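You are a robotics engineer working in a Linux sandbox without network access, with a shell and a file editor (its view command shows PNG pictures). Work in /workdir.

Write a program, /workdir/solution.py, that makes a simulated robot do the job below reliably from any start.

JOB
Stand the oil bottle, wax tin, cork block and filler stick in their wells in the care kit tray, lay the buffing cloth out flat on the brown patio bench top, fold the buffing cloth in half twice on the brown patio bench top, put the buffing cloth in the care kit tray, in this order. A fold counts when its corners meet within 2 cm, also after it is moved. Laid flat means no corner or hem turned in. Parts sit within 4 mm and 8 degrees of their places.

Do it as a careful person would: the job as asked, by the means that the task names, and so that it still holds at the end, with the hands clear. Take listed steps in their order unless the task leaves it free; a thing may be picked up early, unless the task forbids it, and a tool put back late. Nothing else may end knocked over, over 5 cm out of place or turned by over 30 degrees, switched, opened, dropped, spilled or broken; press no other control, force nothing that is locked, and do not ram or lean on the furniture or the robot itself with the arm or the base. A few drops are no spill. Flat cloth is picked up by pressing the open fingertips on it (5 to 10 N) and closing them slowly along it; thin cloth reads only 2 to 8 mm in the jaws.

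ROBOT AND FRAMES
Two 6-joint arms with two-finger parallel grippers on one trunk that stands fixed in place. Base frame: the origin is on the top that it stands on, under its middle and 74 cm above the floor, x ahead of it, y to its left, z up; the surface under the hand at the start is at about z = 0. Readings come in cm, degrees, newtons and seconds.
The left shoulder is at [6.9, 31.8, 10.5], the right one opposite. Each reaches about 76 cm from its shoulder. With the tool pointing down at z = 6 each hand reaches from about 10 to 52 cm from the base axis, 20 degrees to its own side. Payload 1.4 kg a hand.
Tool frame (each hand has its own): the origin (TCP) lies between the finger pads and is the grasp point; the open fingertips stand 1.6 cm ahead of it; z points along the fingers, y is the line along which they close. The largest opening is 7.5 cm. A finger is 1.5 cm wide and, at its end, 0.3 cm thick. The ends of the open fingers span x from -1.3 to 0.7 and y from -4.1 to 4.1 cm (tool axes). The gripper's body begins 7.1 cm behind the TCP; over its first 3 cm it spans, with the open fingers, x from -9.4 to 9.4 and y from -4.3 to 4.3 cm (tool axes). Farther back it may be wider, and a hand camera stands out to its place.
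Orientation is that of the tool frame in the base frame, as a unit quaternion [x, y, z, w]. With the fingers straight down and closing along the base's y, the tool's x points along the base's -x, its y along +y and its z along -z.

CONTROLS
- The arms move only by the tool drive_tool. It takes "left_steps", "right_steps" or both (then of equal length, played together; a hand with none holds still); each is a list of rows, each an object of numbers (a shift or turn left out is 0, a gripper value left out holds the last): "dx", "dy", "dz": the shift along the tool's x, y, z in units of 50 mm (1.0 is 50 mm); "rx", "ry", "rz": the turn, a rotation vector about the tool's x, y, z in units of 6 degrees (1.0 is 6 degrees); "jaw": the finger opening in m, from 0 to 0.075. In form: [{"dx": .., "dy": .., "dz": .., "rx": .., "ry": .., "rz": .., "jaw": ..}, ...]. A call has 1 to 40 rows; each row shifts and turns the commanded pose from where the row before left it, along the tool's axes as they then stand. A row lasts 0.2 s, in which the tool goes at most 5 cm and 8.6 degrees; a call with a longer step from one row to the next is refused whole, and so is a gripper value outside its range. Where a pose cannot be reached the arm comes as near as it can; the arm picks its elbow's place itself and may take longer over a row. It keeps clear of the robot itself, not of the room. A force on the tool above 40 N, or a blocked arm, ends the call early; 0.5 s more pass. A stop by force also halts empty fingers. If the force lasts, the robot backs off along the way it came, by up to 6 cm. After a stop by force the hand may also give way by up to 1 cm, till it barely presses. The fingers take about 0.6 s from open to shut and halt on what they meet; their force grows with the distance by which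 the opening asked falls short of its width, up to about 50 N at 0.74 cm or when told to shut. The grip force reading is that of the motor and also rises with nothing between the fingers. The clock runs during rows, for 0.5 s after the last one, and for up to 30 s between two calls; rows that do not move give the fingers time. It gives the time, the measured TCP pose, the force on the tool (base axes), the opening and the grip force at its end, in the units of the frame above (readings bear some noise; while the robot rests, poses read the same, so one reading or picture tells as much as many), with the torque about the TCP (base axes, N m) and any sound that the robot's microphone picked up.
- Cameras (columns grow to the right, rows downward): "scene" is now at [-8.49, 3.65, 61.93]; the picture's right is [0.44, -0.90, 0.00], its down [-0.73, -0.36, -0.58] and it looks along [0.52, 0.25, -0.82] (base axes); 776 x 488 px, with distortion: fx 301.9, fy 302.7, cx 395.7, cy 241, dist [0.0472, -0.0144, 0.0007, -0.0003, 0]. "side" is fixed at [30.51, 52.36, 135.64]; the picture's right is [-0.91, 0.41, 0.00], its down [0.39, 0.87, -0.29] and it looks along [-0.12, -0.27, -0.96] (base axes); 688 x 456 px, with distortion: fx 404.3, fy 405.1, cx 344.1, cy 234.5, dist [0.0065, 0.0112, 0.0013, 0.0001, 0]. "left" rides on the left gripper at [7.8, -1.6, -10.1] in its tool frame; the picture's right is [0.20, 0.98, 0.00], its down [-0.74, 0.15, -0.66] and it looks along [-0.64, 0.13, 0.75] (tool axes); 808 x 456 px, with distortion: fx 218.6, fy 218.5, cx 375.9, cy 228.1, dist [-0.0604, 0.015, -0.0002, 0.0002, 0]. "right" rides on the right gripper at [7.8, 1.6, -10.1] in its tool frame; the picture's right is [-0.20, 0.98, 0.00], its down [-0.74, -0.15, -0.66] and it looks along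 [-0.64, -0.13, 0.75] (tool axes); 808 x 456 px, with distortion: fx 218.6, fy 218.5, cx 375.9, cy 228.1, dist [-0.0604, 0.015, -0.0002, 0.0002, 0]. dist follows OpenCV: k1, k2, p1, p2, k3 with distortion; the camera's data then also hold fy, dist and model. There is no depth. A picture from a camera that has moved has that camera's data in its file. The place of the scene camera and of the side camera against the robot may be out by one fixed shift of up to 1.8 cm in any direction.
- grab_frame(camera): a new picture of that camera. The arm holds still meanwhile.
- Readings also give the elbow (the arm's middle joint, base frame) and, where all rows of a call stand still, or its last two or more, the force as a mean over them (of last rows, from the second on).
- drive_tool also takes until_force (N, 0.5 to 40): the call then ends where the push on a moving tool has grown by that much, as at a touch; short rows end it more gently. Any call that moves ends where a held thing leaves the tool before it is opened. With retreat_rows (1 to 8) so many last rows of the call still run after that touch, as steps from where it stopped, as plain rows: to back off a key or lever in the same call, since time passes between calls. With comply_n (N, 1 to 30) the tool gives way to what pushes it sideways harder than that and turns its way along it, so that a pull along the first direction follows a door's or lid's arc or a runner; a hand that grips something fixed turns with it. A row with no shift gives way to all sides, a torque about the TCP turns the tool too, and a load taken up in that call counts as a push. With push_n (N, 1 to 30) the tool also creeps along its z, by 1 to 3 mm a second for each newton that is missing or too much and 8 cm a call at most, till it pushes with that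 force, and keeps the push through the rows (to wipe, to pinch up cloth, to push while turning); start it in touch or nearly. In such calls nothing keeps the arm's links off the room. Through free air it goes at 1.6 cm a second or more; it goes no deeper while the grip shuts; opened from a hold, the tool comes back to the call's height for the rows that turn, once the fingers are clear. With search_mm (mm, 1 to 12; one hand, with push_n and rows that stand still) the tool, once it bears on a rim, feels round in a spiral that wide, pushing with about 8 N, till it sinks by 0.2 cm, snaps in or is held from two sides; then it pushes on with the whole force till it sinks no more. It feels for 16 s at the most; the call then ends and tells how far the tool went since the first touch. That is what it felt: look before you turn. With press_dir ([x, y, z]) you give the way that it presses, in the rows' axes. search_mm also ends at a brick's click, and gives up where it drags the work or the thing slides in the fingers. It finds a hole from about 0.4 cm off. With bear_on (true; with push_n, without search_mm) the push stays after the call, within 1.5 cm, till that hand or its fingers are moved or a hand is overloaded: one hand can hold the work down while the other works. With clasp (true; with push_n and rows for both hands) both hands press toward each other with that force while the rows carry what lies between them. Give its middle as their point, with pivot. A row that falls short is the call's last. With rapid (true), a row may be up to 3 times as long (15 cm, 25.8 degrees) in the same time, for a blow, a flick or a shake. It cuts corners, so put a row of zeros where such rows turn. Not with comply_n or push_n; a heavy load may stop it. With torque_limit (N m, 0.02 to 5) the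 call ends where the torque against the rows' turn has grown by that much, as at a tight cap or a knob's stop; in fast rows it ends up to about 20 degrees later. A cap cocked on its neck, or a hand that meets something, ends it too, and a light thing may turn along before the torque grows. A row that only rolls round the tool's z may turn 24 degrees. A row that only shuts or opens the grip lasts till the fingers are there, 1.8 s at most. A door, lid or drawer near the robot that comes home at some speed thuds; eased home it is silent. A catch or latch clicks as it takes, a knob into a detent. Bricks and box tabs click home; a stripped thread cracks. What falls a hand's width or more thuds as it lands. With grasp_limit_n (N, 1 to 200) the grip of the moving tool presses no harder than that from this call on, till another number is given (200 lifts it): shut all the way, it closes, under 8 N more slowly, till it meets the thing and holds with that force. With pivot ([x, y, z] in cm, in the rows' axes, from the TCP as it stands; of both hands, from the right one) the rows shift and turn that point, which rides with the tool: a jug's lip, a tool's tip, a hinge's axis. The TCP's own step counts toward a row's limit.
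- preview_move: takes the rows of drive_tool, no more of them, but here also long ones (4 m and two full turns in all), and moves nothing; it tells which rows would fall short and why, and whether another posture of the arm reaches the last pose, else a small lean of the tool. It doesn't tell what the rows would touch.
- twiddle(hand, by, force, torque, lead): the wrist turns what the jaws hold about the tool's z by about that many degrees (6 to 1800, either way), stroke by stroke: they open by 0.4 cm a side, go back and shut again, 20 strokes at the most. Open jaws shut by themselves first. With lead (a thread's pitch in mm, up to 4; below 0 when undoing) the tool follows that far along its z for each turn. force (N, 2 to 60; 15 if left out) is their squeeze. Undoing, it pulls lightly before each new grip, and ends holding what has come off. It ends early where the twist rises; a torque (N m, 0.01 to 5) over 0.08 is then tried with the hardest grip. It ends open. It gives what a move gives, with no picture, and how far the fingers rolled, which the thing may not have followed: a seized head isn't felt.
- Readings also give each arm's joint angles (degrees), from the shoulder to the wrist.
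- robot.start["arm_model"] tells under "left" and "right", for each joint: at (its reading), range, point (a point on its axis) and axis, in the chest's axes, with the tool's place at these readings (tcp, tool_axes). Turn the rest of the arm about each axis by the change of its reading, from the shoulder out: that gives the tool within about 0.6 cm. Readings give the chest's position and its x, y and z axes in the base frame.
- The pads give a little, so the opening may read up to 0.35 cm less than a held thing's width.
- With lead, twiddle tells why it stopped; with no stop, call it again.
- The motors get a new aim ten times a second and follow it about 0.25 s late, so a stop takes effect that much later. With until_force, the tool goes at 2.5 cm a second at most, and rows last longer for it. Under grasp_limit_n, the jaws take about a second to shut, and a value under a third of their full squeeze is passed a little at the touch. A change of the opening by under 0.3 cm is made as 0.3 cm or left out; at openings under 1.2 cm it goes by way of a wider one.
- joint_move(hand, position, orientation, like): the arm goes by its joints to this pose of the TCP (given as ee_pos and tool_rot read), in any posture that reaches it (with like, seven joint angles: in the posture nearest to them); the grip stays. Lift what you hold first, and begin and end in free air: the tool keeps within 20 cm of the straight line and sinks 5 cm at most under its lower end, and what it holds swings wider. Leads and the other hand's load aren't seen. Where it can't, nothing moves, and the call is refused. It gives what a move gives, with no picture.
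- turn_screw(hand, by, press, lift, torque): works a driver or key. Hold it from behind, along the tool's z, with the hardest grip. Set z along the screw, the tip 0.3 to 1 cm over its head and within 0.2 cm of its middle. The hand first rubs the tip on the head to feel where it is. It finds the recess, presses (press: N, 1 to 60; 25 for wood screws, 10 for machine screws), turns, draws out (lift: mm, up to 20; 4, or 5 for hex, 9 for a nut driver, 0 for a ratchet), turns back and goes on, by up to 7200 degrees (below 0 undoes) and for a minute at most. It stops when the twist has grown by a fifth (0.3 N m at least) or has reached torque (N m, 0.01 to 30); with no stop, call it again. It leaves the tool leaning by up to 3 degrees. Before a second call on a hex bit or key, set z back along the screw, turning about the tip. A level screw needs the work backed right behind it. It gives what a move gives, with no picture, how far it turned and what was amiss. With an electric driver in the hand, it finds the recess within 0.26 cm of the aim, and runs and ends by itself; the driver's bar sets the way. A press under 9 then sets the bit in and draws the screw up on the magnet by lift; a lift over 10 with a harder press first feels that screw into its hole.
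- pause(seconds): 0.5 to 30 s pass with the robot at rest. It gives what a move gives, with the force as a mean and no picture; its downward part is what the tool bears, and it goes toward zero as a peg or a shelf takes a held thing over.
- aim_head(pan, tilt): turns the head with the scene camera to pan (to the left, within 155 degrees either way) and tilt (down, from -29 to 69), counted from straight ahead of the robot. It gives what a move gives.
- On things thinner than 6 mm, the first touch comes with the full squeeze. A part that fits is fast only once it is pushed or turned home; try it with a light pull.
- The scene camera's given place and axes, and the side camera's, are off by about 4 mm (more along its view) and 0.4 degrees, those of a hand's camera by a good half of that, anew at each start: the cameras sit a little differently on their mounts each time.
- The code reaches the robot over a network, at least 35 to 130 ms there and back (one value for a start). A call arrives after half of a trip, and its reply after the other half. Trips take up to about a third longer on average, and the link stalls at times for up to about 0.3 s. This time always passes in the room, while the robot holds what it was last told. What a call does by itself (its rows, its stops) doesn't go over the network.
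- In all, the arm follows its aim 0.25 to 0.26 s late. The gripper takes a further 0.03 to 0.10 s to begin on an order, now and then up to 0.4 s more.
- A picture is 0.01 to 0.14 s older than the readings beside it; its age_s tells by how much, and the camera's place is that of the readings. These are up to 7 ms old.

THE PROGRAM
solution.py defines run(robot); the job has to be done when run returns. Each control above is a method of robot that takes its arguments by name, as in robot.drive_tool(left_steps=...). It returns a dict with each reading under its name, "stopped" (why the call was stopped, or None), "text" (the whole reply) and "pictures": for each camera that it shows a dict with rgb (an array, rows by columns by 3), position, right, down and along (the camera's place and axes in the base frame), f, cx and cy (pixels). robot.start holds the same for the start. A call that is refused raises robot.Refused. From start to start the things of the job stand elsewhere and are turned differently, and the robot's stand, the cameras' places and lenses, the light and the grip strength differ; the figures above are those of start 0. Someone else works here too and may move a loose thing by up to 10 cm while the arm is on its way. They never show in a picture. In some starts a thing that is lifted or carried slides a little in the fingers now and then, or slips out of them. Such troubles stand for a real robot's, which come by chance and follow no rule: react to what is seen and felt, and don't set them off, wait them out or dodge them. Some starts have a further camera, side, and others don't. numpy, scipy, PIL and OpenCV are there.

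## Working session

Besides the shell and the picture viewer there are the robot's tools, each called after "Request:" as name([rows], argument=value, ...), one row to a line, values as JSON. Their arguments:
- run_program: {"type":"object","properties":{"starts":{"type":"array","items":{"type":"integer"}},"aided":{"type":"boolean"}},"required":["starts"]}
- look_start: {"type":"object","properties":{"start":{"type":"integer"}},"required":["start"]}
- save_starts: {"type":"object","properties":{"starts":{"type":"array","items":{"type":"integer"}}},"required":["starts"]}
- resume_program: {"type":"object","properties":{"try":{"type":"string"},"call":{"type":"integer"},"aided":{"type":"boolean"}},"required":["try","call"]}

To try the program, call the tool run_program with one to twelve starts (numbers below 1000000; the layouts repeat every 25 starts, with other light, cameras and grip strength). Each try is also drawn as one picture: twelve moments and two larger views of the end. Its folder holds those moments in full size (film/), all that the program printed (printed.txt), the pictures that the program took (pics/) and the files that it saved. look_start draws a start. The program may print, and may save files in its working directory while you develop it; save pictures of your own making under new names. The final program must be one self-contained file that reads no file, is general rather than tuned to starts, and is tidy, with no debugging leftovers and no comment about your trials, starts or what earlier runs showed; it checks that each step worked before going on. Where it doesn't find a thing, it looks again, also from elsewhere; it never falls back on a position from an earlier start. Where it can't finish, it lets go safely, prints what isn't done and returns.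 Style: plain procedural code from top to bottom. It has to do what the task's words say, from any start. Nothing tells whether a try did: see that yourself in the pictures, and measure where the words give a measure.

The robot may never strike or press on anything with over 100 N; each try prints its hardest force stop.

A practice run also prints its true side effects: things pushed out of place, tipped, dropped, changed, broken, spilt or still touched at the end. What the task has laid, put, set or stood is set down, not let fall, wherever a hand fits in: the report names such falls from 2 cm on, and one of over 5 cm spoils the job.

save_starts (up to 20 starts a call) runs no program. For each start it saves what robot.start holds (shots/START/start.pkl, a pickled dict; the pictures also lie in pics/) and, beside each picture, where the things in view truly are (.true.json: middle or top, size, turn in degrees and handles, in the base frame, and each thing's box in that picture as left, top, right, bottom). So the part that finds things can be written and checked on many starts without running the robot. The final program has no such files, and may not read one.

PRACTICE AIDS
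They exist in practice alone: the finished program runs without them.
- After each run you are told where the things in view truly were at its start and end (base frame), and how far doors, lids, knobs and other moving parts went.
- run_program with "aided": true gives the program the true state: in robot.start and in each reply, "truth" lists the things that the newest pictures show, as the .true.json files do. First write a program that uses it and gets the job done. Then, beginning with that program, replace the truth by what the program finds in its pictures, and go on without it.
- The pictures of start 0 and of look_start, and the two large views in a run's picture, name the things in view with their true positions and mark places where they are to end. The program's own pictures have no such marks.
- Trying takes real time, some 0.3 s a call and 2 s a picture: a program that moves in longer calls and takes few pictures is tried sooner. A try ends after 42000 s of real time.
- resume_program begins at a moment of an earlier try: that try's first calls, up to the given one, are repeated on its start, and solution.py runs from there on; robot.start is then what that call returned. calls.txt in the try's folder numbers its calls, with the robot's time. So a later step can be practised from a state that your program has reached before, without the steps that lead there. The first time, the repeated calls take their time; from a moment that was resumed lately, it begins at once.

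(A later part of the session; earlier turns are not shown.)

```bash
cd /workdir/dev/src; cat 74_flatten.py 76_fold.py 90_run.py
```

```text
# --------------------------------------------------------------------------- laying the cloth out


def left_lane(job):
    """The y along which the left hand works beside the tray."""
    return min(place_points(job.tray, box_corners((-16.5, 16.5), (-12.8, 12.8), (0,)))[:, 1].min() - 6, -3.0)


def hem_place(job, hand, outward, apart):
    """Where a hand ends up that lays the cloth outward, as far as the left arm reaches, or inward."""
    lane = left_lane(job)
    far = ARM_BASE["left"][0] + math.sqrt(56.5 ** 2 - min(45.0, ARM_BASE["left"][1] - lane) ** 2)
    return np.array([far if outward else 21.5, lane - apart * (hand == "right")])


def round_base(hand, radius, angle, z):
    return at_height(ARM_BASE[hand][:2] + radius * direction(angle), z)


def draw_out(job, shape):
    """Lift the cloth by an outlying tip and draw it out along the bench; gives the way that its tail points."""
    options = []
    for tip, hand in itertools.product(shape.outline[sharp_corners(shape.outline, 150)], HANDS):
        yaw = bearing(hand, tip) + wrap(heading(tip - shape.middle) - bearing(hand, tip), 180)
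        cost, pose = pinch_near(job, hand, shape, tip, yaw, 1.6, {skew: abs(skew) / 30 for skew in range(-75, 76, 25)})
        options.append((cost - norm(tip - shape.middle) + 4 * (hand == "left"), hand, pose))
    _, hand, pose = min(options, key=lambda option: option[0], default=(0, None, None))
    if not pose:
        raise Trouble("the cloth is out of reach")
    take(job, shape, {hand: pose}, aim=False)
    head = np.array((20, -22) if hand == "left" else (24, -36))
    way, landing = head - (53, left_lane(job) - 1), landing_pose(job, hand, head, bearing(hand, head))
    start, finish = bearing(hand, pose[0]), lay_start(landing, way, 47)
    carry(job, {hand: [at_height(tip_of(pose), 20), round_base(hand, 29, start, 55)]}, {hand: attitude(start, 20)}, 3.5)
    arc = [easy_pose(job, hand, round_base(hand, 28, angle, 56), pitch=60) for angle in np.linspace(start, bearing(hand, finish), 4)[1:]]
    follow(job, joint_paths(job, {hand: arc}))
    carry(job, {hand: [finish]}, {hand: landing[1]})
    note(job, job.robot.pause(seconds=2))
    draw_down(job, {hand: landing}, way, 47)
    let_go(job, [hand])
    return -unit(way)


def skew_costs(job, hand, outward):
    """The drawback of each turn of the jaws against the hem: askew they hold badly, and one that the arm
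    can't keep till the end twists the corner."""
    skews = np.arange(-105 if hand == "left" else -45, 106, 15)
    kept = np.array([skew for skew in skews if pinch_pose(job, hand, hem_place(job, hand, outward, 31), skew, 1.5)] + [360])
    return {skew: 1.2 * abs(math.sin(math.radians(2 * skew))) + abs(skew) / 150 + np.abs(kept - skew).min() / 14 for skew in skews}


def plan_lay(job, shape, ends, skews):
    """How the left and the right hand take the cloth at two points of its outline and which way they lay it, or None."""
    yaw = wrap(heading(ends[0] - ends[1]) - 90)
    outward = (shape.middle - ends[0]) @ direction(yaw) < 0
    if abs(yaw) > 120:
        return None
    costs, poses = zip(*(pinch_near(job, hand, shape, end, yaw, 1.2, skews[hand, outward]) for hand, end in zip(HANDS, ends)))
    if not all(poses) or any(arm_gap(job, {hand: must_reach(job, hand, raised(job, hand, pose, height))
                                           for hand, pose in zip(HANDS, poses)}) < 3 for height in (0, 13)):
        return None
    return SimpleNamespace(cost=sum(costs) + (not outward), spots=dict(zip(HANDS, poses)), yaw=yaw, outward=outward, ends=ends)


def choose_hold(job, shape, trail):
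    """The plan to lift the cloth by a corner that has trailed, and as much of a hem beside it as lies open; or None."""
    edge, holds, best = shape.outline, [], (-math.inf, None)
    corners = sharp_corners(edge, 135)
    skews = {key: skew_costs(job, *key) for key in itertools.product(HANDS, (True, False))}
    for first, way in itertools.product(corners, (1, -1)):
        lag = (edge[corners] @ trail).max() - edge[first] @ trail
        for end, bow, at_corner in stretches(edge, corners, first, way):
            length = norm(end - edge[first])
            merit = min(length, CLOTH_SIDE) - 1.2 * max(0, lag - 2) - 2.5 * max(0, bow - 0.9 - 0.04 * length) + 5 * (at_corner and length > 31)
            holds += [(merit + 4 * (length < 31), (edge[first], end)), (merit, (end, edge[first]))]
    for merit, ends in sorted(holds, key=lambda hold: -hold[0]):
        plan = plan_lay(job, shape, ends, skews) if merit - 6 > max(best[0], -5) else None
        if plan and merit - plan.cost > best[0]:
            best = merit - plan.cost, plan
    job.trace("hold", round(best[0], 1))
    return best[1]


def hands_apart(job):
    return norm(tip_of(tool(job, "left")) - tip_of(tool(job, "right")))


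def stretch(job):
    """Draw the right hand away till the taut cloth holds it back; gives the distance between the hands."""
    tip, apart = tip_of(tool(job, "right")), hands_apart(job)
    for extra in np.arange(1.5, 1.25 * CLOTH_SIDE - apart, 1.5):
        carry(job, {"right": [tip - (0, extra, 0)]})
        if apart + extra - hands_apart(job) > 1.3:
            break
    return hands_apart(job)


def lay_out(job, shape, plan):
    """Lift the cloth with both hands, stretch it and draw it down on the bench; gives the way that its tail points."""
    def landings(apart):
        return {hand: landing_pose(job, hand, hem_place(job, hand, plan.outward, apart), yaw_of(plan.spots[hand]) - plan.yaw) for hand in HANDS}

    take(job, shape, plan.spots)
    start, height, swing, profile = (24, 33, 11, SWOOP) if plan.outward else (job.edge + 1.5, 36.5, 0, DRAG)
    way = np.array([hem_place(job, "left", plan.outward, 0)[0] - start, 0])
    spots, routes = landings(max(hands_apart(job) - 1, 17)), {}
    carry(job, {hand: [at_height(tip_of(tool(job, hand)), 13)] for hand in HANDS})
    for hand in HANDS:
        first, last = tip_of(tool(job, hand)), lay_start(spots[hand], way, height, swing)
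        routes[hand] = [at_height((first + last) / 2, 27), last]
    carry(job, routes, {hand: spots[hand][1] for hand in HANDS})
    spots = landings(stretch(job) - 0.3)
    job.trace("apart", round(hands_apart(job), 1), [(round(wrap(yaw_of(plan.spots[h]) - plan.yaw)), round(yaw_of(spots[h]))) for h in HANDS])
    draw_down(job, spots, way, height, swing, profile)
    bear_down(job, spots, dict.fromkeys(HANDS, 3.0), (0.8, 0.3), (0.2, 0.5, 0.8, 1))
    # The inner fingers stay put while the outer ones spread the corners.
    spread = {hand: spots[hand][1][:2, 1] * np.clip(spots[hand][1][:2, 1] @ (2 * np.sign(way[0]), side), -2.4, 2.4)
              for hand, side in zip(HANDS, (1.2, -2.4))}
    stroke(job, spots, spread, dict.fromkeys(HANDS, np.linspace(1.3, PINCH_OPENING + 0.5, 5)))
    return -unit(way)


def draw_diagonal(job, shape, quad, first):
    """Hold the cloth at both ends of a diagonal and draw these apart: right over a corner that is bent, else till it is square."""
    ends = dict(zip(HANDS, (first, first + 2)))
    ways = {hand: unit(quad.corners[end] - shape.middle) for hand, end in ends.items()}
    spots = {hand: landing_pose(job, hand, quad.corners[end] - 5.5 * ways[hand], bearing(hand, quad.corners[end])) for hand, end in ends.items()}
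    bent = [hand for hand, end in ends.items() if quad.gaps[end] > BENT_GAP]
    hover(job, shape if first else None, spots, 1.3)
    for hand in bent:
        press(job, spots, {**dict.fromkeys(HANDS, 7.0), hand: 2.0})
        stroke(job, {hand: spots[hand]}, {hand: 5.8 * ways[hand]}, force=2.0, rise=2.5)
        glide(job, {hand: [above(pose, 2.5)] for hand, pose in spots.items()})
    if not bent:
        wanted = hands_apart(job) + 0.7 * abs(quad.shear - WANTED_SHEAR) + 0.3
        press(job, spots, dict.fromkeys(HANDS, 2.5))
        for extra in np.arange(0.5, 3.6, 0.3):
            job.trace("  pull", round(extra, 1), round(hands_apart(job) - wanted, 2))
            if hands_apart(job) > wanted:
                break
            follow(job, {hand: [must_reach(job, hand, nearest_pose(job, hand, tip_of(pose) + at_height(extra * ways[hand], 0.1), pose[1], job.q[hand]))]
                         for hand, pose in spots.items()}, forces=dict.fromkeys(HANDS, [2.5]))
        carry(job, {hand: [tip_of(tool(job, hand)) + 5 * UP] for hand in HANDS}, step=2)


def turn_round(job, shape, turn):
    """Turn the cloth where it lies by about a right angle, so that other corners come to the bench's edge."""
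    touch = 9 * direction(90 - turn / 2)
    slide(job, shape.middle, np.array([37.0, -22.0]), turn, {"left": touch, "right": -touch}, 0, 5.0)


def spread_square(shape):
    """The quadrilateral of a cloth that is spread out and lies square to the robot, else None."""
    quad = four_sides(shape) if shape.cover > 0.93 else None
    fits = quad and 32 < quad.sides.min() and quad.sides.max() < 38 and abs(wrap(heading(quad.corners[0] - quad.corners[1]))) < 15
    return quad if fits else None


def lay_flat(job):
    """Lift and lay the cloth, each time by corners that trailed the time before, till it is seen to lie flat and square.

    A corner that is tucked under is made to trail over the bench's edge, which hooks it out.
    """
    trail, smoothed, best, stalls = np.zeros(2), 0, 0.0, 0
    for _ in range(40):
        try:
            shape = see_cloth(job)
            job.hook("flat", shape)
            best, stalls = (shape.cover, 0) if shape.cover > best + 0.03 else (best, stalls + 1)
            quad = spread_square(shape)
            if quad:
                gap, worst, askew = quad.gaps.max(), quad.gaps.argmax(), quad.shear - WANTED_SHEAR
                if gap < BENT_GAP and shape.cover > 0.99 and quad.sides.min() > 34 and abs(askew) < 0.45 + 0.15 * smoothed:
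                    return shape
                if smoothed < (2 if gap > BENT_GAP else 5) and gap < TUCKED_GAP:
                    smoothed += 1
                    draw_diagonal(job, shape, quad, worst % 2 if gap > BENT_GAP else int(askew > 0))
                    continue
                if gap > BENT_GAP:
                    trail = np.array([-1.0, 0.0])
                    if worst in (1, 2):
                        job.trace("turn tuck")
                        turn_round(job, shape, -85 if worst == 1 else 85)
                        shape = see_cloth(job)
                        job.hook("turned", shape)
            elif stalls >= 3 and 0.42 < shape.cover and best < 0.93:
                trail, best = np.zeros(2), 0.0
                job.trace("turn round")
                turn_round(job, shape, -80)
                continue
            smoothed, plan = 0, choose_hold(job, shape, trail) if shape.middle[1] < 25 else None
            if plan:
                job.trace("lay", np.array(plan.ends).round().tolist(), round(plan.yaw), plan.outward)
            trail = lay_out(job, shape, plan) if plan else draw_out(job, shape)
            job.failed_spots = []
        except Trouble as trouble:
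            job.trace("TROUBLE", trouble)
            put_cloth_down(job)
    raise Trouble("the cloth doesn't come to lie flat")
# --------------------------------------------------------------------------- folding and stowing the cloth


def facing_side(shape, angle):
    """The middle of a four-sided shape's side that faces most nearly a heading, that of the side opposite, and
    the heading which the first one faces."""
    corners = four_sides(shape).corners
    middles = (corners + np.roll(corners, -1, 0)) / 2
    side = np.argmax([unit(middles[k] - middles[k - 2]) @ direction(angle) for k in range(4)])
    return middles[side], middles[side - 2], heading(middles[side] - middles[side - 2])


def centre_on(job, shape, spots, line, opening):
    """Hover over poses on a line across the cloth; gives them shifted to where it reaches equally far on both sides."""
    hover(job, shape, spots, opening)
    centred = {}
    for hand, (position, axes) in spots.items():
        left, right = cloth_reach(job, hand, line)
        across = at_height(direction(line + 90), 0)
        shift = (tip_of(tool(job, hand)) - tip_of(spots[hand])) @ across + (left - right) / 2
        job.trace("  centre", hand, round(left, 1), round(right, 1), round(shift, 1))
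        centred[hand] = position + across * shift * (abs(shift) < 1.2 and abs(left + right - CLOTH_SIDE) < 2), axes
    job.hook("centred")
    return centred


def take_loops(job, spots):
    """Gather both layers of the halved cloth into a loop in each hand.

    That takes wide jaws, pressed hard. At the open side it takes two goes, with the left hand holding up the ridge between them.
    """
    left, right = ({hand: spots[hand]} for hand in HANDS)
    press(job, spots, dict.fromkeys(HANDS, 20.0))
    shut_along(job, spots, 20.0, 3.0)
    follow(job, {hand: [must_reach(job, hand, above(pose, z)) for z in (0.1, 0.3, 0.5, 0.6, 0.6)] for hand, pose in spots.items()})
    shut_along(job, {"left": above(left["left"], 0.5)}, 0.0, 0)
    follow(job, {"right": [must_reach(job, "right", above(right["right"], z)) for z in (0.1, 0.4, 1.0, 1.4)]})
    set_jaws(job, {"right": [WIDE_OPENING]})
    carry(job, {"left": [at_height(tip_of(left["left"]), LOOP_DEPTH)]}, step=1)
    pinch(job, right, 20.0, 1.6)


def check_halves(job, line):
    """The cloth has to slope down from the fingers equally far on both sides of a line."""
    note(job, job.robot.pause(seconds=0.5))
    reach = np.array([cloth_reach(job, hand, line) for hand in HANDS])
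    job.trace("  tent", reach.round(1).tolist())
    job.hook("tent")
    if np.abs(reach[:, 0] - reach[:, 1]).max() > 1.9:
        raise Trouble("the cloth isn't held by its middle")


def drape(job, spots, line, lane, leans, sag=0.0):
    """Lift the cloth by the line between two pinches till its halves hang together beyond the bench's edge, and draw it in.

    The tools lean to the right, by the second of the leans at the edge; the right hand keeps lower by sag.
    """
    first, apart = tip_of(spots["left"])[:2], norm((tip_of(spots["left"]) - tip_of(spots["right"]))[:2])
    start, edge, (lean, steep) = np.array([46.0, lane]), job.edge, leans

    def move(stops):
        routes = {hand: [] for hand in HANDS}
        for (point, z, share, tilt), hand in itertools.product(stops, HANDS):
            angle = line + share * (-89 - line)
            leaning = rot(at_height(tilt * direction(angle), 0))
            tip = at_height(point, z) + (hand == "right") * (at_height((apart + 0.3 + 0.7 * share) * direction(angle), 0) - sag * leaning[:, 2])
            routes[hand].append(nearest_pose(job, hand, tip, leaning @ rot_z(angle - line) @ spots[hand][1], job.q[hand]))
        follow(job, joint_paths(job, routes, 2))

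    if not all(holds_cloth(job, hand) for hand in HANDS):
        raise Trouble("the fingers don't get hold of the cloth's middle")
    move([(first, 7 + sag / 2, 0, 0)])
    check_halves(job, line)
    move([(first + way * (start - first), z, share, share * lean) for way, z, share in ((0, 11, 0.2), (0.1, 15, 0.5), (0.3, 19, 0.8), (1, 20, 1))])
    move([((edge + 1.5, lane), 20, 1, steep)])
    note(job, job.robot.pause(seconds=1))
    job.hook("hang")
    move([((x, lane), z, 1, tilt) for x, z, tilt in ((edge + 1.5, 11, steep), (edge - 4, 10, steep), (edge - 21, 9, lean), (29, 4.5 + sag / 2, lean))])
    set_jaws(job, dict.fromkeys(HANDS, [PINCH_OPENING]))
    carry(job, {hand: [tip_of(tool(job, hand)) + (0, side, 5), tip_of(tool(job, hand)) + (3, 4 * side, 9)]
                for hand, side in zip(HANDS, (1, -1))}, step=2)


def see_fold(job, length, excess=2.2, gap=2.5):
    """Look at the folded cloth, which has to be a rectangle of that length, without layers that stand out."""
    shape = see_cloth(job)
    job.hook("fold", shape)
    quad = four_sides(shape)
    off = np.sort(quad.sides) - (FOLDED_SIDE, FOLDED_SIDE, length, length)
    if off.min() < -3 or off.max() > excess or quad.gaps.max() > gap:
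        raise Trouble("the fold has come out askew")
    return shape


def fold_once(job, shape):
    """Fold the flat cloth by the middles of its side hems; the fold ends up towards the robot."""
    for _ in range(4):
        left, right, angle = facing_side(shape, 90)
        line = angle - 180
        spots = {"left": pinch_pose(job, "left", left + 1.6 * direction(line), line),
                 "right": pinch_pose(job, "right", right - 1.6 * direction(line), angle)}
        if all(spots.values()):
            break
        way = np.array([job.edge - 24, left_lane(job) - 15]) - shape.middle
        slide(job, shape.middle, shape.middle + way + unit(way), -wrap(angle, 90),
              {hand: 9 * unit(way) + side * 9 * direction(angle) for hand, side in zip(HANDS, (1, -1))}, 0, 4.0)
        shape = see_cloth(job)
        job.hook("moved", shape)
    else:
        raise Trouble("the cloth is out of reach")
    spots = centre_on(job, shape, spots, line, RIDGE_OPENING)
    # Bearing down draws the far-stretched left arm back a little.
    spots["left"] = nudge(spots["left"], (0.45, 0, 0, 0, 0, 0))
    pinch(job, spots)
    drape(job, spots, line, left_lane(job), (30, 30))
    return see_fold(job, CLOTH_SIDE + 0.7)


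def slide(job, start, goal, turn, touches, opening, force):
    """Press fingertips on the cloth at these offsets from a point, and slide that to a goal with a turn.

    The hands draw apart a little on the way, which keeps the cloth taut.
    """
    def pose(hand, yaw, pitch, share, z=0.1):
        point = start + share * (goal - start) + rot_z(share * turn)[:2, :2] @ touches[hand] * (1 + 0.12 * share ** 0.7)
        axes = attitude(yaw + (share - 0.5) * turn)
        return nearest_pose(job, hand, at_height(point, z), rot(-pitch * rot_z(bearing(hand, point))[:, 1]) @ axes)

    def options(hand):
        for offset, pitch in itertools.product(range(-60, 61, 30), (0, 20)):
            yaw = bearing(hand, tip_of(pose(hand, 0, 0, 0.5))) + offset
            poses = [pose(hand, yaw, pitch, share) for share in (0, 0.5, 1)]
            twist = max(abs(wrap(yaw_of(p) - yaw - share * turn)) for p, share in zip(poses, (-0.5, 0, 0.5)))
            merit = min(3, clearance(job, hand, poses, opening + 1).min()) - twist / 8 - pitch / 60 - abs(offset) / 600
            yield SimpleNamespace(hand=hand, merit=merit, stance=(hand, yaw, pitch), joints=[must_reach(job, hand, p) for p in poses])

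    def merit(choice):
        return sum(option.merit for option in choice) + min(
            4, *(arm_gap(job, {**job.q, **{option.hand: option.joints[k] for option in choice}}) for k in range(3)))

    stances = {option.hand: option.stance for option in max(itertools.product(*map(options, touches)), key=merit)}
    shares = eased(max(3, norm(goal - start) + 0.22 * abs(turn)) / 1.5 + 1)
    travel(job, {hand: pose(*stance, 0, 3.5) for hand, stance in stances.items()}, dict.fromkeys(stances, opening))
    press(job, {hand: pose(*stance, 0) for hand, stance in stances.items()}, dict.fromkeys(stances, force))
    follow(job, {hand: [must_reach(job, hand, pose(*stance, share)) for share in shares] for hand, stance in stances.items()},
           forces=dict.fromkeys(stances, [force] * len(shares)))
    carry(job, {hand: [tip_of(tool(job, hand)) + 6 * UP] for hand in stances}, step=2)


def fold_again(job, shape):
    """Turn the halved cloth till both hands can get at its middle, and fold it there."""
    fold, hems, angle = facing_side(shape, 180)
    for _ in range(3):
        if abs(wrap(angle - 115)) < 7:
            break
        slide(job, (fold + hems) / 2, np.array([37.0, -21.0]), 1.05 * wrap(115 - angle),
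              {hand: 3 * direction(angle) + 12 * direction(angle + side) for hand, side in zip(HANDS, (-90, 90))}, 0, 5.0)
        shape = see_fold(job, CLOTH_SIDE + 0.7)
        fold, hems, angle = facing_side(shape, 125)
    line = wrap(angle - 180)
    spots = {"left": tip_pose(at_height(fold + 1.4 * direction(line), 0), attitude(line, 30)),
             "right": tip_pose(at_height(hems - 2.0 * direction(line), 0.4), attitude(line, -39))}
    # Bearing down hard shifts the hands a little towards the robot.
    spots = {hand: nudge(pose, (*0.25 * direction(line + 90), 0, 0, 0, 0)) for hand, pose in centre_on(job, shape, spots, line, WIDE_OPENING).items()}
    take_loops(job, spots)
    job.hook("shut")
    drape(job, spots, line, -13.0, (40, 60), LOOP_DEPTH)
    return see_fold(job, FOLDED_SIDE, 5.1, 3.0)


def fold_cloth(job):
    """Lay the cloth flat and fold it twice; a fold that goes wrong is begun again from the flat cloth."""
    job.edge, job.on_cloth = bench_edge(job), True
    for _ in range(5):
        shape = lay_flat(job)
        try:
            return fold_again(job, fold_once(job, shape))
        except Trouble as trouble:
            job.trace("TROUBLE", trouble)
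            problem = trouble
            put_cloth_down(job)
    raise Trouble(problem)


def pinch_fold(job, hand, point, angle):
    """Pinch a fold that faces a heading: one finger stays put on the cloth while the other scoops the fold up."""
    def pose(opening, z=0.1):
        tip = point - (3.2 - opening / 2) * direction(angle)
        return nearest_pose(job, hand, at_height(tip, z + ground_level(job, at_height(tip, 0))), attitude(angle - 90))

    travel(job, {hand: pose(RIDGE_OPENING, 4)}, {hand: RIDGE_OPENING})
    press(job, {hand: pose(RIDGE_OPENING, 0)}, {hand: 7.0})
    for _ in range(6):
        openings = np.linspace(width(job, hand), 1.3, 2 + int(max(0, width(job, hand) - 1.3) / 0.45))[1:]
        try:
            follow(job, {hand: [must_reach(job, hand, pose(opening)) for opening in openings]}, {hand: openings}, {hand: [7.0] * len(openings)})
            break
        except Trouble:
            pass
    shut_along(job, {hand: pose(0.6, 0)}, 5.0, 0, False)
    if not holds_cloth(job, hand):
        raise Trouble("the fingers don't get hold of the folded cloth")


def stow(job, shape):
    """Turn the folded cloth's last fold towards the tray, and draw it by that fold over the wall into the bay."""
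    angle, problem = 180.0, "it doesn't stay in the bay"
    for _ in range(8):
        try:
            if shape is None:
                park(job)
                view = look_towards(job, job.tray[0] - (0, 10, 0))
                view.hidden = cv2.dilate(yellowness(view), np.ones((7, 7))) > 0.5
                follow_tray(job, view)
                shape = cloth_shape(job, view, 1.0) or see_cloth(job)
                job.hook("stow", shape)
            bay = compose(job.tray, (at_height(BAY_CENTRE, 0), np.eye(3)))
            if np.all(np.abs(place_points(invert(bay), np.c_[shape.outline, np.zeros(len(shape.outline))])[:, :2]) < np.add(BAY_HALF, 0.3)):
                return
            fold, hems, angle = facing_side(shape, angle)
            x, y, _ = place_points(invert(bay), at_height(fold, 0))
            wall, shape = -TRAY_HALF[1], None
            turn = wrap(heading(bay[1][:, 1]) - angle)
            if y < wall and (abs(turn) > 15 or abs(x) > 4 or y > wall - 2.5):
                slide(job, (fold + hems) / 2, place_points(bay, (0, wall - 13, 0))[:2], 1.12 * turn, {"right": np.zeros(2)}, 7.5, 6.0)
                angle += turn
                continue
            pinch_fold(job, "left", fold, angle)
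            route = [(x, y - 2, 3.5)] + [(0, along, 7) for along in (wall - 1, wall + 8, 5) if along > y] + [(0, 8, 3)]
            carry(job, {"left": place_points(bay, route)}, {"left": bay[1] @ DOWN}, 2)
            let_go(job, ["left"], 3.5)
        except Trouble as trouble:
            job.trace("TROUBLE", trouble)
            problem, shape = trouble, None
            let_go(job, [hand for hand in HANDS if tip_of(tool(job, hand))[2] < 10] or ["left"], 3.5)
    raise Trouble(problem)
# --------------------------------------------------------------------------- the job


def run(robot):
    job = begin(robot)
    undone = [f"stand the {part.name} in its well" for part in PARTS] + ["lay out and fold the cloth", "put the cloth in the tray"]
    try:
        rise_clear(job)
        calibrate(job)
        for part in PARTS:
            stand_in_well(job, part)
            undone.pop(0)
        shape = fold_cloth(job)
        undone.pop(0)
        stow(job, shape)
        undone.pop(0)
        park(job)
    except Trouble as trouble:
        print(f"Stopped: {trouble}. Not done: {'; '.join(undone)}.")
```

```bash
cd /workdir/dev; cat src/40_motion.py dbg.py x_all.py
```

```text
# --------------------------------------------------------------------------- moving


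class Trouble(Exception):
    """A step didn't go as planned; its text says how."""


def read_pose(reading, hand):
    return np.array(reading[hand + "_ee_pos"], float), Rotation.from_quat(reading[hand + "_tool_rot"]).as_matrix()


def note(job, reading):
    """Keep the readings of a reply."""
    job.reading = reading
    for hand, side in zip(HANDS, (-1, 1)):
        j = reading[hand + "_joint angles"]
        job.q[hand] = np.array([side * j[0], j[1], j[3] - 90, j[4] - 90, -side * (j[5] - 90), -side * j[6]])


def tool(job, hand):
    return true_pose(job, hand, job.q[hand])


def width(job, hand):
    return job.reading[hand + "_width"]


def reachable(job, hand, pose):
    return joints_for(job, hand, pose) is not None


def row_between(a, b):
    shift, turn = a[1].T @ (b[0] - a[0]) / 5, rotvec(a[1].T @ b[1]) / 6
    return dict(zip(("dx", "dy", "dz", "rx", "ry", "rz"), np.r_[shift, turn].round(6).tolist()))


def steps_between(a, b, step, turn):
    return max(norm(b[0] - a[0]) / step, norm(rotvec(a[1].T @ b[1])) / turn)


def drive(job, rows, **options):
    """Play rows; gives why the call was stopped or fell short, and then the arms are commanded to where they are."""
    try:
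        note(job, job.robot.drive_tool(**{hand + "_steps": steps for hand, steps in rows.items()}, **options))
    except job.robot.Refused as refusal:
        raise Trouble(refusal)
    problem = job.reading["stopped"] or next((line for line in job.reading["text"].splitlines() if "out of reach" in line), None)
    if problem:
        job.command.update({hand: read_pose(job.reading, hand) for hand in (HANDS if job.reading["stopped"] else rows)})
    return problem


def send(job, commands, jaws=None, **options):
    """Play equally long lists of commanded poses, splitting the steps that are too long for a row.

    jaws gives a hand's opening, or a list of openings for its steps. Cloth that shifts between the fingers
    stops a call as a lost thing does; then the rest is played on.
    """
    count, openings = len(next(iter(commands.values()))), {hand: np.atleast_1d(opening) for hand, opening in (jaws or {}).items()}
    poses, hands, done, stops = {hand: commands.get(hand, [job.command[hand]] * count) for hand in HANDS}, list(commands), 0, 0
    while done < count:
        rows, steps, last = {hand: [] for hand in hands}, [], dict(job.command)
        for k in range(done, count):
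            pieces = 1 + int(max(steps_between(last[hand], poses[hand][k], 4.8, 8.3) for hand in hands))
            if len(steps) + pieces > 40 and steps:
                break
            steps += [k] * pieces
            for hand in hands:
                between = [blend(last[hand], poses[hand][k], piece / pieces) for piece in range(pieces + 1)]
                rows[hand] += [row_between(a, b) for a, b in zip(between, between[1:])]
                last[hand] = poses[hand][k]
                if hand in openings and (k < len(openings[hand]) or stops and k == done):
                    rows[hand][-pieces]["jaw"] = min(float(openings[hand][min(k, len(openings[hand]) - 1)]), 7.5) / 100
        previous, job.command, done = job.command, last, steps[-1] + 1
        try:
            problem = drive(job, rows, **options)
        except Trouble:
            job.command = previous
            raise
        if problem:
            row = re.search(r"row (\d+).*held thing left", problem)
            if not row or not job.on_cloth or stops > 8:
                raise Trouble(problem)
            hands, done, stops = HANDS, steps[min(int(row[1]), len(steps)) - 1], stops + 1


def give(hand, q, force):
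    """How far the soft joints give way when the fingertips bear down with a force."""
    tips = [tip_of(forward(hand, q + 0.1 * step))[2] for step in np.r_[np.zeros((1, 6)), np.eye(6)]]
    return np.degrees(force * np.degrees((np.array(tips[1:]) - tips[0]) / 0.1) / 100 / STIFFNESS)


def keeps_apart(job, paths):
    """Whether the arms keep their berth along these paths, or at least come no nearer than they are."""
    least = min(job.berth, arm_gap(job, job.q) - 0.3)
    return all(arm_gap(job, {**job.q, **dict(zip(paths, step))}) > least for step in zip(*paths.values()))


def follow(job, paths, jaws=None, forces=None, **options):
    """Take the joints through equally long paths, each command leading by the joint's friction.

    forces tells for each hand and step how hard the fingertips are to bear down.
    """
    if not keeps_apart(job, paths):
        raise Trouble("the arms would meet")
    commands = {}
    for hand, path in paths.items():
        previous, commanded = job.q[hand], inverse(hand, job.command[hand])
        lead = 0 if commanded is None else np.clip(commanded - previous, -FRICTION_LAG, FRICTION_LAG)
        commands[hand] = []
        for k, q in enumerate(path):
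            aim = q - give(hand, q, forces[hand][k]) if forces else q
            moves = np.abs(aim - previous) > 0.04
            lead, previous = np.where(moves, np.sign(aim - previous) * FRICTION_LAG, lead), np.where(moves, aim, previous)
            commands[hand].append(forward(hand, aim + lead))
    send(job, commands, jaws, **options)


def learn_drift(job, hand, q, share=0.25):
    """After a free move to these joint angles, correct what the arm is believed to be commanded to."""
    wanted, reached = forward(hand, q), forward(hand, job.q[hand])
    miss = np.r_[reached[0] - wanted[0], rotvec(reached[1] @ wanted[1].T)]
    job.command[hand] = nudge(job.command[hand], miss * max(share, 0.8 * (norm(miss[:3]) > 0.6)))
    return norm(miss[:3])


def eased(length):
    """Shares of a way of so many full steps, with shorter steps at both ends."""
    speeds = np.r_[0.35, 0.7, np.ones(max(0, math.ceil(length - 1.8))), 0.6, 0.3] if length > 1 else np.ones(2)
    return np.cumsum(speeds) / speeds.sum()


def must_reach(job, hand, pose):
    q = joints_for(job, hand, pose, -8)
    if q is None:
        raise Trouble(f"the {hand} hand can't reach {pose[0].round(1)}")
    return np.clip(q, JOINT_LOW, JOINT_HIGH)


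def glide(job, routes, step=2.5, jaws=None):
    """Move the hands in straight lines through their routes' poses, in step with each other."""
    routes = {hand: [tool(job, hand), *route] for hand, route in routes.items()}
    legs = np.max([[steps_between(a, b, step, 6) + 1e-6 for a, b in zip(route, route[1:])] for route in routes.values()], axis=0)
    marks = np.interp(eased(legs.sum()) * legs.sum(), np.r_[0, np.cumsum(legs)], np.arange(len(legs) + 1))
    places = [(min(int(mark), len(legs) - 1), mark) for mark in marks]
    follow(job, {hand: [must_reach(job, hand, blend(route[leg], route[leg + 1], mark - leg)) for leg, mark in places]
                 for hand, route in routes.items()}, jaws)


def joint_paths(job, routes, step=3.5):
    """Paths that turn each joint evenly from one pose of a route to the next, in step with each other."""
    stops = {hand: np.array([job.q[hand], *(must_reach(job, hand, pose) for pose in route)]) for hand, route in routes.items()}
    legs = 1e-6
    for hand, qs in stops.items():
        poses = [[forward(hand, q) for q in np.linspace(a, b, 5)] for a, b in zip(qs, qs[1:])]
        legs = np.maximum(legs, [4 * max(steps_between(a, b, step, 7) for a, b in zip(leg, leg[1:])) for leg in poses])
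    marks = eased(legs.sum()) * legs.sum()
    return {hand: np.array([np.interp(marks, np.r_[0, np.cumsum(legs)], joint) for joint in qs.T]).T
            for hand, qs in stops.items()}


def raised(job, hand, pose, height):
    """The pose lifted straight up till the fingertips are at least at that height."""
    tip = tip_of(pose)
    return pose if tip[2] >= height else nearest_pose(job, hand, at_height(tip, height), pose[1], joints_for(job, hand, pose))


def spare_room(job, hand, path, opening):
    """By how much a path clears everything beyond the berth that is wanted; that is less near its two ends."""
    poses = [true_pose(job, hand, q) for q in (job.q[hand], *path)]
    tips, room = np.array([tip_of(pose) for pose in poses]), clearance(job, hand, poses, opening)
    spare = []
    for values, wanted in ((room, 2.5), (tips[:, 2], 6.0)):
        allowed = [values[end] - 0.3 + 0.4 * np.linalg.norm(tips[:, :2] - tips[end, :2], axis=1) for end in (0, -1)]
        spare.append((values - np.minimum(wanted, np.min(allowed, axis=0))).min())
    return min(spare)


def travel(job, goals, jaws=None):
    """Take the hands to their goals through free air, going as high as it takes to clear everything."""
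    options = []
    for height in (0, 8, 10.5, 13, 16, 20, 25, 30):
        paths = joint_paths(job, {hand: [raised(job, hand, pose, height * share) for pose, share in (
            (tool(job, hand), 0.5), (tool(job, hand), 1), (goal, 1), (goal, 0.5), (goal, 0))] for hand, goal in goals.items()})
        options.append((min(spare_room(job, hand, path, max(width(job, hand), (jaws or {}).get(hand, 0)))
                            for hand, path in paths.items()), paths))
        if options[-1][0] >= 0:
            break
    spare, paths = max(options, key=lambda option: option[0])
    if spare < -1.2:
        raise Trouble("there is no free way for the hand")
    if len(goals) == 2 and not keeps_apart(job, paths):
        for hand in HANDS if keeps_apart(job, {"left": paths["left"]}) else HANDS[::-1]:
            travel(job, {hand: goals[hand]}, jaws and {hand: jaws[hand]})
        return
    follow(job, paths, jaws)
    if max(learn_drift(job, hand, path[-1]) for hand, path in paths.items()) > 3.5:
        raise Trouble("a hand didn't get to its place")


def carry(job, routes, axes=None, step=2.5):
    """Move the fingertips in straight lines through points, the tools keeping as near as they can to these axes."""
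    poses = {hand: [] for hand in routes}
    for hand, route in routes.items():
        start, q = tool(job, hand), job.q[hand]
        points = np.array([tip_of(start), *route], float)
        for along in np.arange(1, 3 * len(route) + 1) / 3:
            tip = np.array([np.interp(along, np.arange(len(points)), values) for values in points.T])
            wanted = blend(start, (start[0], axes[hand]), min(1.0, along / min(2, len(route))))[1] if axes else start[1]
            poses[hand].append(nearest_pose(job, hand, tip, wanted, q))
            q = must_reach(job, hand, poses[hand][-1])
    follow(job, joint_paths(job, poses, step))


def come_to(job, goals, step=1.5):
    """Go straight to poses nearby, let the arms settle and learn how far they fall short."""
    glide(job, {hand: [pose] for hand, pose in goals.items()}, step)
    note(job, job.robot.pause(seconds=0.5))
    for hand, pose in goals.items():
        learn_drift(job, hand, must_reach(job, hand, pose), 0.5)


def set_jaws(job, openings, **options):
    """Open or shut the fingers of still hands through these lists of openings."""
    send(job, {hand: [job.command[hand]] * len(steps) for hand, steps in openings.items()}, openings, **options)


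def bearing(hand, point):
    return heading(point[:2] - ARM_BASE[hand][:2])


def within_reach(job, hand, pose, margin=4.0):
    """The pose, with the tool tipped outward by as little as it takes for the arm to get there."""
    axis = -rot_z(bearing(hand, pose[0]))[:, 1]
    for tip in np.arange(0, 100, 1.5):
        tipped = pose[0], rot(axis * tip) @ pose[1]
        if joints_for(job, hand, tipped, margin) is not None:
            return tipped
    raise Trouble(f"the {hand} hand can't reach {pose[0].round(1)}")


def nearest_pose(job, hand, tip, axes, q=None):
    """The pose with the fingertips at a point whose axes come as near to these as the arm allows without going straight."""
    exact = joints_for(job, hand, tip_pose(tip, axes), 7)
    if exact is not None and exact[2] > STRETCHED:
        return tip_pose(tip, axes)
    low, high = joint_low(tip[2] + 1.6) + 7, JOINT_HIGH - 7
    q = np.array([bearing(hand, tip), 20, -10, -60, 0, 0]) if q is None else np.clip(q, low + 0.1, high - 0.1)

    def misfit(q):
        pose = true_pose(job, hand, q)
        out = (pose[0] - pose[1] @ TOOL_OFFSET - ARM_BASE[hand])[:2] @ direction(q[0])
        return np.r_[(tip_of(pose) - tip) * 60, rotvec(pose[1] @ axes.T), 30 * max(0, 5 - out), 2 * max(0, STRETCHED - q[2])]

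    pose = true_pose(job, hand, least_squares(misfit, q, bounds=(low, high), max_nfev=40, ftol=1e-4).x)
    if norm(tip_of(pose) - tip) > 0.5:
        raise Trouble(f"the {hand} hand can't reach {np.round(tip, 1)}")
    return pose


def easy_pose(job, hand, point, roll=0.0, pitch=0.0):
    """The tool at a point, tipped outward by that pitch or as much more as it takes to get there."""
    point = np.asarray(point, float)
    return within_reach(job, hand, (point, rot_z(bearing(hand, point)) @ rot_y(-pitch) @ rot_z(roll) @ DOWN))


def rest_pose(job, hand, angle=None):
    """Raised and turned outward, clear of the work and of the scene camera's view of it."""
    angle = (55 if hand == "left" else -70) if angle is None else angle
    return easy_pose(job, hand, at_height(ARM_BASE[hand][:2] + 30 * direction(angle), 24), pitch=30)


def park(job, hands=HANDS):
    away = {hand: rest_pose(job, hand) for hand in hands if norm(rest_pose(job, hand)[0] - tool(job, hand)[0]) > 3}
    if away:
        travel(job, away)
"""dev helpers: truth, logging"""
import os,sys,pickle,time,core
from core import *
np.set_printoptions(precision=2,suppress=True,linewidth=200)
def start_no(): return int(os.getcwd().split('start')[-1])
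LOGF=None
def log(*a):
    global LOGF
    if LOGF is None: LOGF=open('log.txt','w')
    print(*a,file=LOGF,flush=True)
class Spy:
    """wraps robot: remembers truth, keeps pictures"""
    def __init__(s,robot): s.r=robot; s.start=robot.start; s.Refused=robot.Refused; s.truth={t['name']:t for t in robot.start.get('truth') or []}; s.n=0; s.pics=[]; s.calls=0; s.t0=time.time(); s.cmd={h:read_pose(robot.start,h) for h in HANDS}; s.moves=[]
    def __getattr__(s,name):
        f=getattr(s.r,name)
        def g(**kw):
            r=f(**kw); s.calls+=1
            if name=='drive_tool':
                for h in HANDS:
                    if h+'_steps' not in kw: continue
                    Q=[]
                    for w in kw[h+'_steps']:
                        s.cmd[h]=compose(s.cmd[h],(5*np.array([w.get(k,0) for k in('dx','dy','dz')]),rot(6*np.array([w.get(k,0) for k in('rx','ry','rz')])))); Q.append(inverse(h,s.cmd[h]))
                    if r['stopped']: s.cmd[h]=read_pose(r,h)
                    s.moves.append((h,Q,inverse(h,read_pose(r,h)),r['stopped'],s.calls))
            if name=='grab_frame':
                s.n+=1; s.truth.update({t['name']:t for t in r.get('truth') or []}); s.seen=[t['name'] for t in r.get('truth') or []]
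            elif r.get('stopped'): log('STOPPED',name,r['stopped'][:170])
            elif name=='drive_tool' and 'out of reach' in r['text']: log('SHORT',[l for l in r['text'].splitlines() if 'out of reach' in l],[np.round(r[h+'_ee_pos']).tolist() for h in HANDS],[np.round(r[h+'_joint angles']).tolist() for h in HANDS])
            return r
        return g
_look=core.look
def look(job,camera,tag=''):
    v=_look(job,camera); v.cam=camera; v.tag=tag; v.truth=dict(job.robot.truth); v.reading={k:x for k,x in job.reading.items() if k not in('pictures','text','truth','arm_model')}; v.arms={h:job.q[h].copy() for h in HANDS}
    w=SimpleNamespace(**vars(v)); os.makedirs('v',exist_ok=True); w.file=f'v/{len(job.robot.pics):03d}.png'; cv2.imwrite(w.file,v.rgb,[cv2.IMWRITE_PNG_COMPRESSION,1]); w.rgb=None; w.hidden=np.packbits(v.hidden); w.call=job.robot.calls
    job.robot.pics.append(w); return v
core.look=look
def dump(job):
    job.trace=job.hook=None
    pickle.dump((SimpleNamespace(**{k:v for k,v in vars(job).items() if k!='robot'}),job.robot.pics),open('views.pkl','wb'))
def load(run,keep=None):
    job,V=pickle.load(open(f'/workdir/runs/{run}/views.pkl','rb')); V=[v for v in V if not keep or keep(v)]; job.trace=print
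    for v in V:
        v.rgb=cv2.imread(f'/workdir/runs/{run}/{v.file}') if hasattr(v,'file') else cv2.imdecode(v.png,1); v.hidden=np.unpackbits(v.hidden)[:v.rgb[:,:,0].size].reshape(v.rgb.shape[:2])>0
    return job,V
def keep(job,name): pickle.dump(SimpleNamespace(**{k:v for k,v in vars(job).items() if k not in('robot','reading','trace','hook')}),open(f'job_{name}.pkl','wb')); log('KEEP',name,'calls',job.robot.calls,'t',job.reading['time'])
def restore(robot,run,name):
    job=pickle.load(open(f'/workdir/runs/{run}/job_{name}.pkl','rb')); job.robot=robot; job.trace=log; job.failed_spots=[]; job.hook=lambda name:cloth(job,'h '+name); note(job,robot.start); job.load=getattr(job,'load',dict.fromkeys(HANDS,np.zeros((0,3)))); return job
def miss(job,hand,pose):
    p,R=tool(job,hand); return p-pose[0],rotvec(R@pose[1].T)
def cloth(job,tag,cam='scene'):
    look(job,cam,tag); return truth_log(job,tag)
def truth_log(job,tag):
    t=job.robot.truth['buffing cloth']; C=np.array(t['own_corners'])
    log('CLOTH',tag,'' if 'buffing cloth' in job.robot.seen else 'STALE',C.tolist(),t['lies_open'],'t',job.reading['time'],'calls',job.robot.calls)
    return C
def tag(job,name): job.robot.pics[-1].tag=name
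def spread(C): return round(max(norm(a[:2]-b[:2]) for a in C for b in C),1)
def wrap_fn(name,after=None,before=None):
    f=getattr(core,name)
    def g(*a,**k):
        if before: before(*a,**k)
        r=f(*a,**k)
        if after: after(r,*a,**k)
        return r
    setattr(core,name,g); globals()[name]=g
def _take(job,shape,spots,**k):
    [v for v in job.robot.pics if v.cam=='scene'][-1].spots=spots
wrap_fn('take',before=_take)
def _pinched(r,job,spots,*a,**k):
    for h,p in spots.items(): log('  pinch',h,tip_of(p)[:2].round(1),'yaw',round(heading(p[1][:,1])-90),'tilt',round(math.degrees(math.acos(-p[1][2,2]))),'off',(tip_of(tool(job,h))-tip_of(p)).round(1),'w',width(job,h))
wrap_fn('pinch',_pinched)
def _pressed(r,job,spots,force,*a,**k):
    log('  press',force,*[((tip_of(tool(job,h))-tip_of(p)).round(1),job.reading[h+'_force']) for h,p in spots.items()])
wrap_fn('press',_pressed)
def true_parts(job,seated=True):
    for part in PARTS:
        job.places[part.name]=compose(job.tray,(at_height(part.seat,.6),np.eye(3)))

def parts_from_truth(job):
    for part in PARTS:
        for n,t in job.robot.truth.items():
            if n.endswith(part.name): job.places[part.name]=(at_height(t['centre'],t['foot_top_z'][0]),rot_z(t['yaw']+90))
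def state(job,name):
    shape=see_cloth(job); t=job.robot.truth['buffing cloth']['lies_open']; tag(job,f'{name} {t} {shape.cover:.2f}'); C=truth_log(job,name)
    if shape.cover>.7 or name[0]!='s':
        q=four_sides(shape); log('  quad',q.corners.round(1).tolist(),'sides',q.sides.round(1),'gaps',q.gaps.round(1)); shape.quad=q
    if name[0]!='s':
        D=np.linalg.norm(C[:,None]-C,axis=-1); log('  pairs',np.sort(D[np.triu_indices(4,1)]).round(1))
    return shape,t
def guarded(f):
    def run(robot):
        import traceback
        box=[]
        try: f(Spy(robot),box)
        except Exception as e: log('FAILED',traceback.format_exc()[-900:])
        finally:
            if box: dump(box[0])
    return run
def end_job(robot,run):
    job=pickle.load(open(f'/workdir/runs/{run}/views.pkl','rb'))[0]; job.robot=robot; job.trace=log; note(job,robot.start); return job
def corners(job): return np.array(job.robot.truth['buffing cloth']['own_corners'])
def closeup(job,hand,point,tag,yaw=None,z=7):
    yaw=bearing(hand,point) if yaw is None else yaw
    p=at_height(np.array(point[:2])-3*direction(yaw),z)
    travel(job,{hand:nearest_pose(job,hand,p,attitude(yaw,10),job.q[hand])},{hand:7.5}); note(job,job.robot.pause(seconds=.5)); look(job,hand,tag); return truth_log(job,tag)
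def dist(job,tag,cam='scene'):
    C=cloth(job,tag,cam); log('  d01 d12 d23 d30 d02 d13',[float(round(norm(C[i]-C[j]),1)) for i,j in ((0,1),(1,2),(2,3),(3,0),(0,2),(1,3))]); return C
def take_at(job,pts,yaws=None):
    spots={h:pinch_pose(job,h,np.array(p[:2]),(yaws or {}).get(h,0)) for h,p in pts.items()}
    travel(job,{h:above(p,4) for h,p in spots.items()},dict.fromkeys(spots,4)); pinch(job,spots); return spots
def rapid(job,hands,offsets):
    rows={}
    for h in hands:
        base=job.command[h]; poses=[base]+[(base[0]+np.array(o[:3],float),rot(np.array(o[3:6] if len(o)>3 else (0,0,0),float))@base[1]) for o in offsets]
        rows[h]=[row_between(a,b) for a,b in zip(poses,poses[1:])]; job.command[h]=poses[-1]
    drive(job,rows,rapid=True)
def jshake(job,hands,dqs):
    rows={}
    for h in hands:
        q=inverse(h,job.command[h]); poses=[job.command[h]]+[forward(h,q+np.array(d,float)) for d in dqs]
        rows[h]=[row_between(a,b) for a,b in zip(poses,poses[1:])]; job.command[h]=poses[-1]
    t=job.reading['time']; drive(job,rows,rapid=True); log('  shake took',round(job.reading['time']-t,1),len(dqs),[l for l in job.reading['text'].split('\n') if 'reach' in l or 'stop' in l])
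def variant():
    import fcntl
    with open('/workdir/dev/queue.txt','r+') as f:
        fcntl.flock(f,fcntl.LOCK_EX); L=f.read().splitlines(); f.seek(0); f.truncate(); f.write('\n'.join(L[1:]))
    log('VARIANT',L[0]); return SimpleNamespace(**eval('dict(%s)'%L[0]))
def flat108(robot,box):
    job=restore(robot,'042_start108','parts'); box.append(job)
    travel(job,{h:above(rest_pose(job,h),1) for h in HANDS})
    return job,state(job,'s5')[0]
def pairs(job,tag,cam='scene',P=((0,1),(3,2))):
    look(job,cam,tag); C=corners(job); log('PAIRS',tag,*[(C[j]-C[i]).round(1) for i,j in P],'z',C[:,2],'tips',*[tip_of(tool(job,h)).round(1) for h in HANDS],'w',[width(job,h) for h in HANDS],'' if 'buffing cloth' in job.robot.seen else 'STALE'); return C
def move_tips(job,routes,axes,step=2.5): carry(job,routes,axes,step)
def half108(robot,box,run='052_start108'):
    job=end_job(robot,run); box.append(job); job.hook=lambda n:None
    job.command={h:read_pose(robot.start,h) for h in HANDS}
    for k in range(2): travel(job,{h:above(rest_pose(job,h),1-k) for h in HANDS})
    return job,state(job,'f1')[0]
LIMIT=[1200]
def hooks(job):
    job.trace=log; count=itertools.count()
    def hook(name,shape=None):
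        if shape is None: look(job,'scene')
        t=job.robot.truth['buffing cloth']; C=np.array(t['own_corners']); D=np.sort(np.linalg.norm(C[:,None]-C,axis=-1)[np.triu_indices(4,1)]).round(1); k=next(count)
        s=f"@{k} {name} call {job.robot.calls} t {job.reading['time']:.0f} open {t['lies_open']}"+('' if 'buffing cloth' in job.robot.seen else ' STALE')
        if shape is not None:
            s+=f' cover {shape.cover:.2f}'
            if name!='flat' or shape.cover>.8: q=four_sides(shape); s+=f' sides {q.sides.round(1)} gaps {q.gaps.round(1)}'+(f' shear {q.shear:.1f}' if shape.cover>.8 else '')
            pickle.dump(SimpleNamespace(**{k:v for k,v in vars(job).items() if k not in('robot','reading','trace','hook')}),open(f'job_{job.robot.calls}.pkl','wb'))
        if name!='flat': s+=f' pairs {D} w {[width(job,h) for h in HANDS]}'
        if name=='flat' and job.reading['time']>LIMIT[0]: log(s); raise KeyError('time')
        log(s); log('   C',C.tolist()); [v for v in job.robot.pics if v.cam=='scene'][-1].tag=f"{name}{k} {t['lies_open']}"
    job.hook=hook
def resume(robot,box,run,call):
    job=pickle.load(open(f'/workdir/runs/{run}/job_{call}.pkl','rb')); job.robot=robot; job.aim=getattr(job,'aim',dict.fromkeys(HANDS,np.zeros(3))); job.on_cloth=True; job.berth=1.2; job.edge=getattr(job,'edge',job.tray[0][0]+29.5); note(job,robot.start); box.append(job); hooks(job); return job
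import sys; sys.path.insert(0,'/workdir/dev')
from dbg import *
from x_fix import *
@guarded
def run(robot,box):
    B=core.begin
    def begin(r): job=B(r); box.append(job); hooks(job); return job
    core.begin=begin; core.print=log
    S=core.stand_in_well
    def stand(job,part): S(job,part); log('DONE',part.name,job.reading['time'],robot.calls)
    core.stand_in_well=stand
    patch()
    core.run(robot); log('END',box[0].reading['time'],robot.calls)
```

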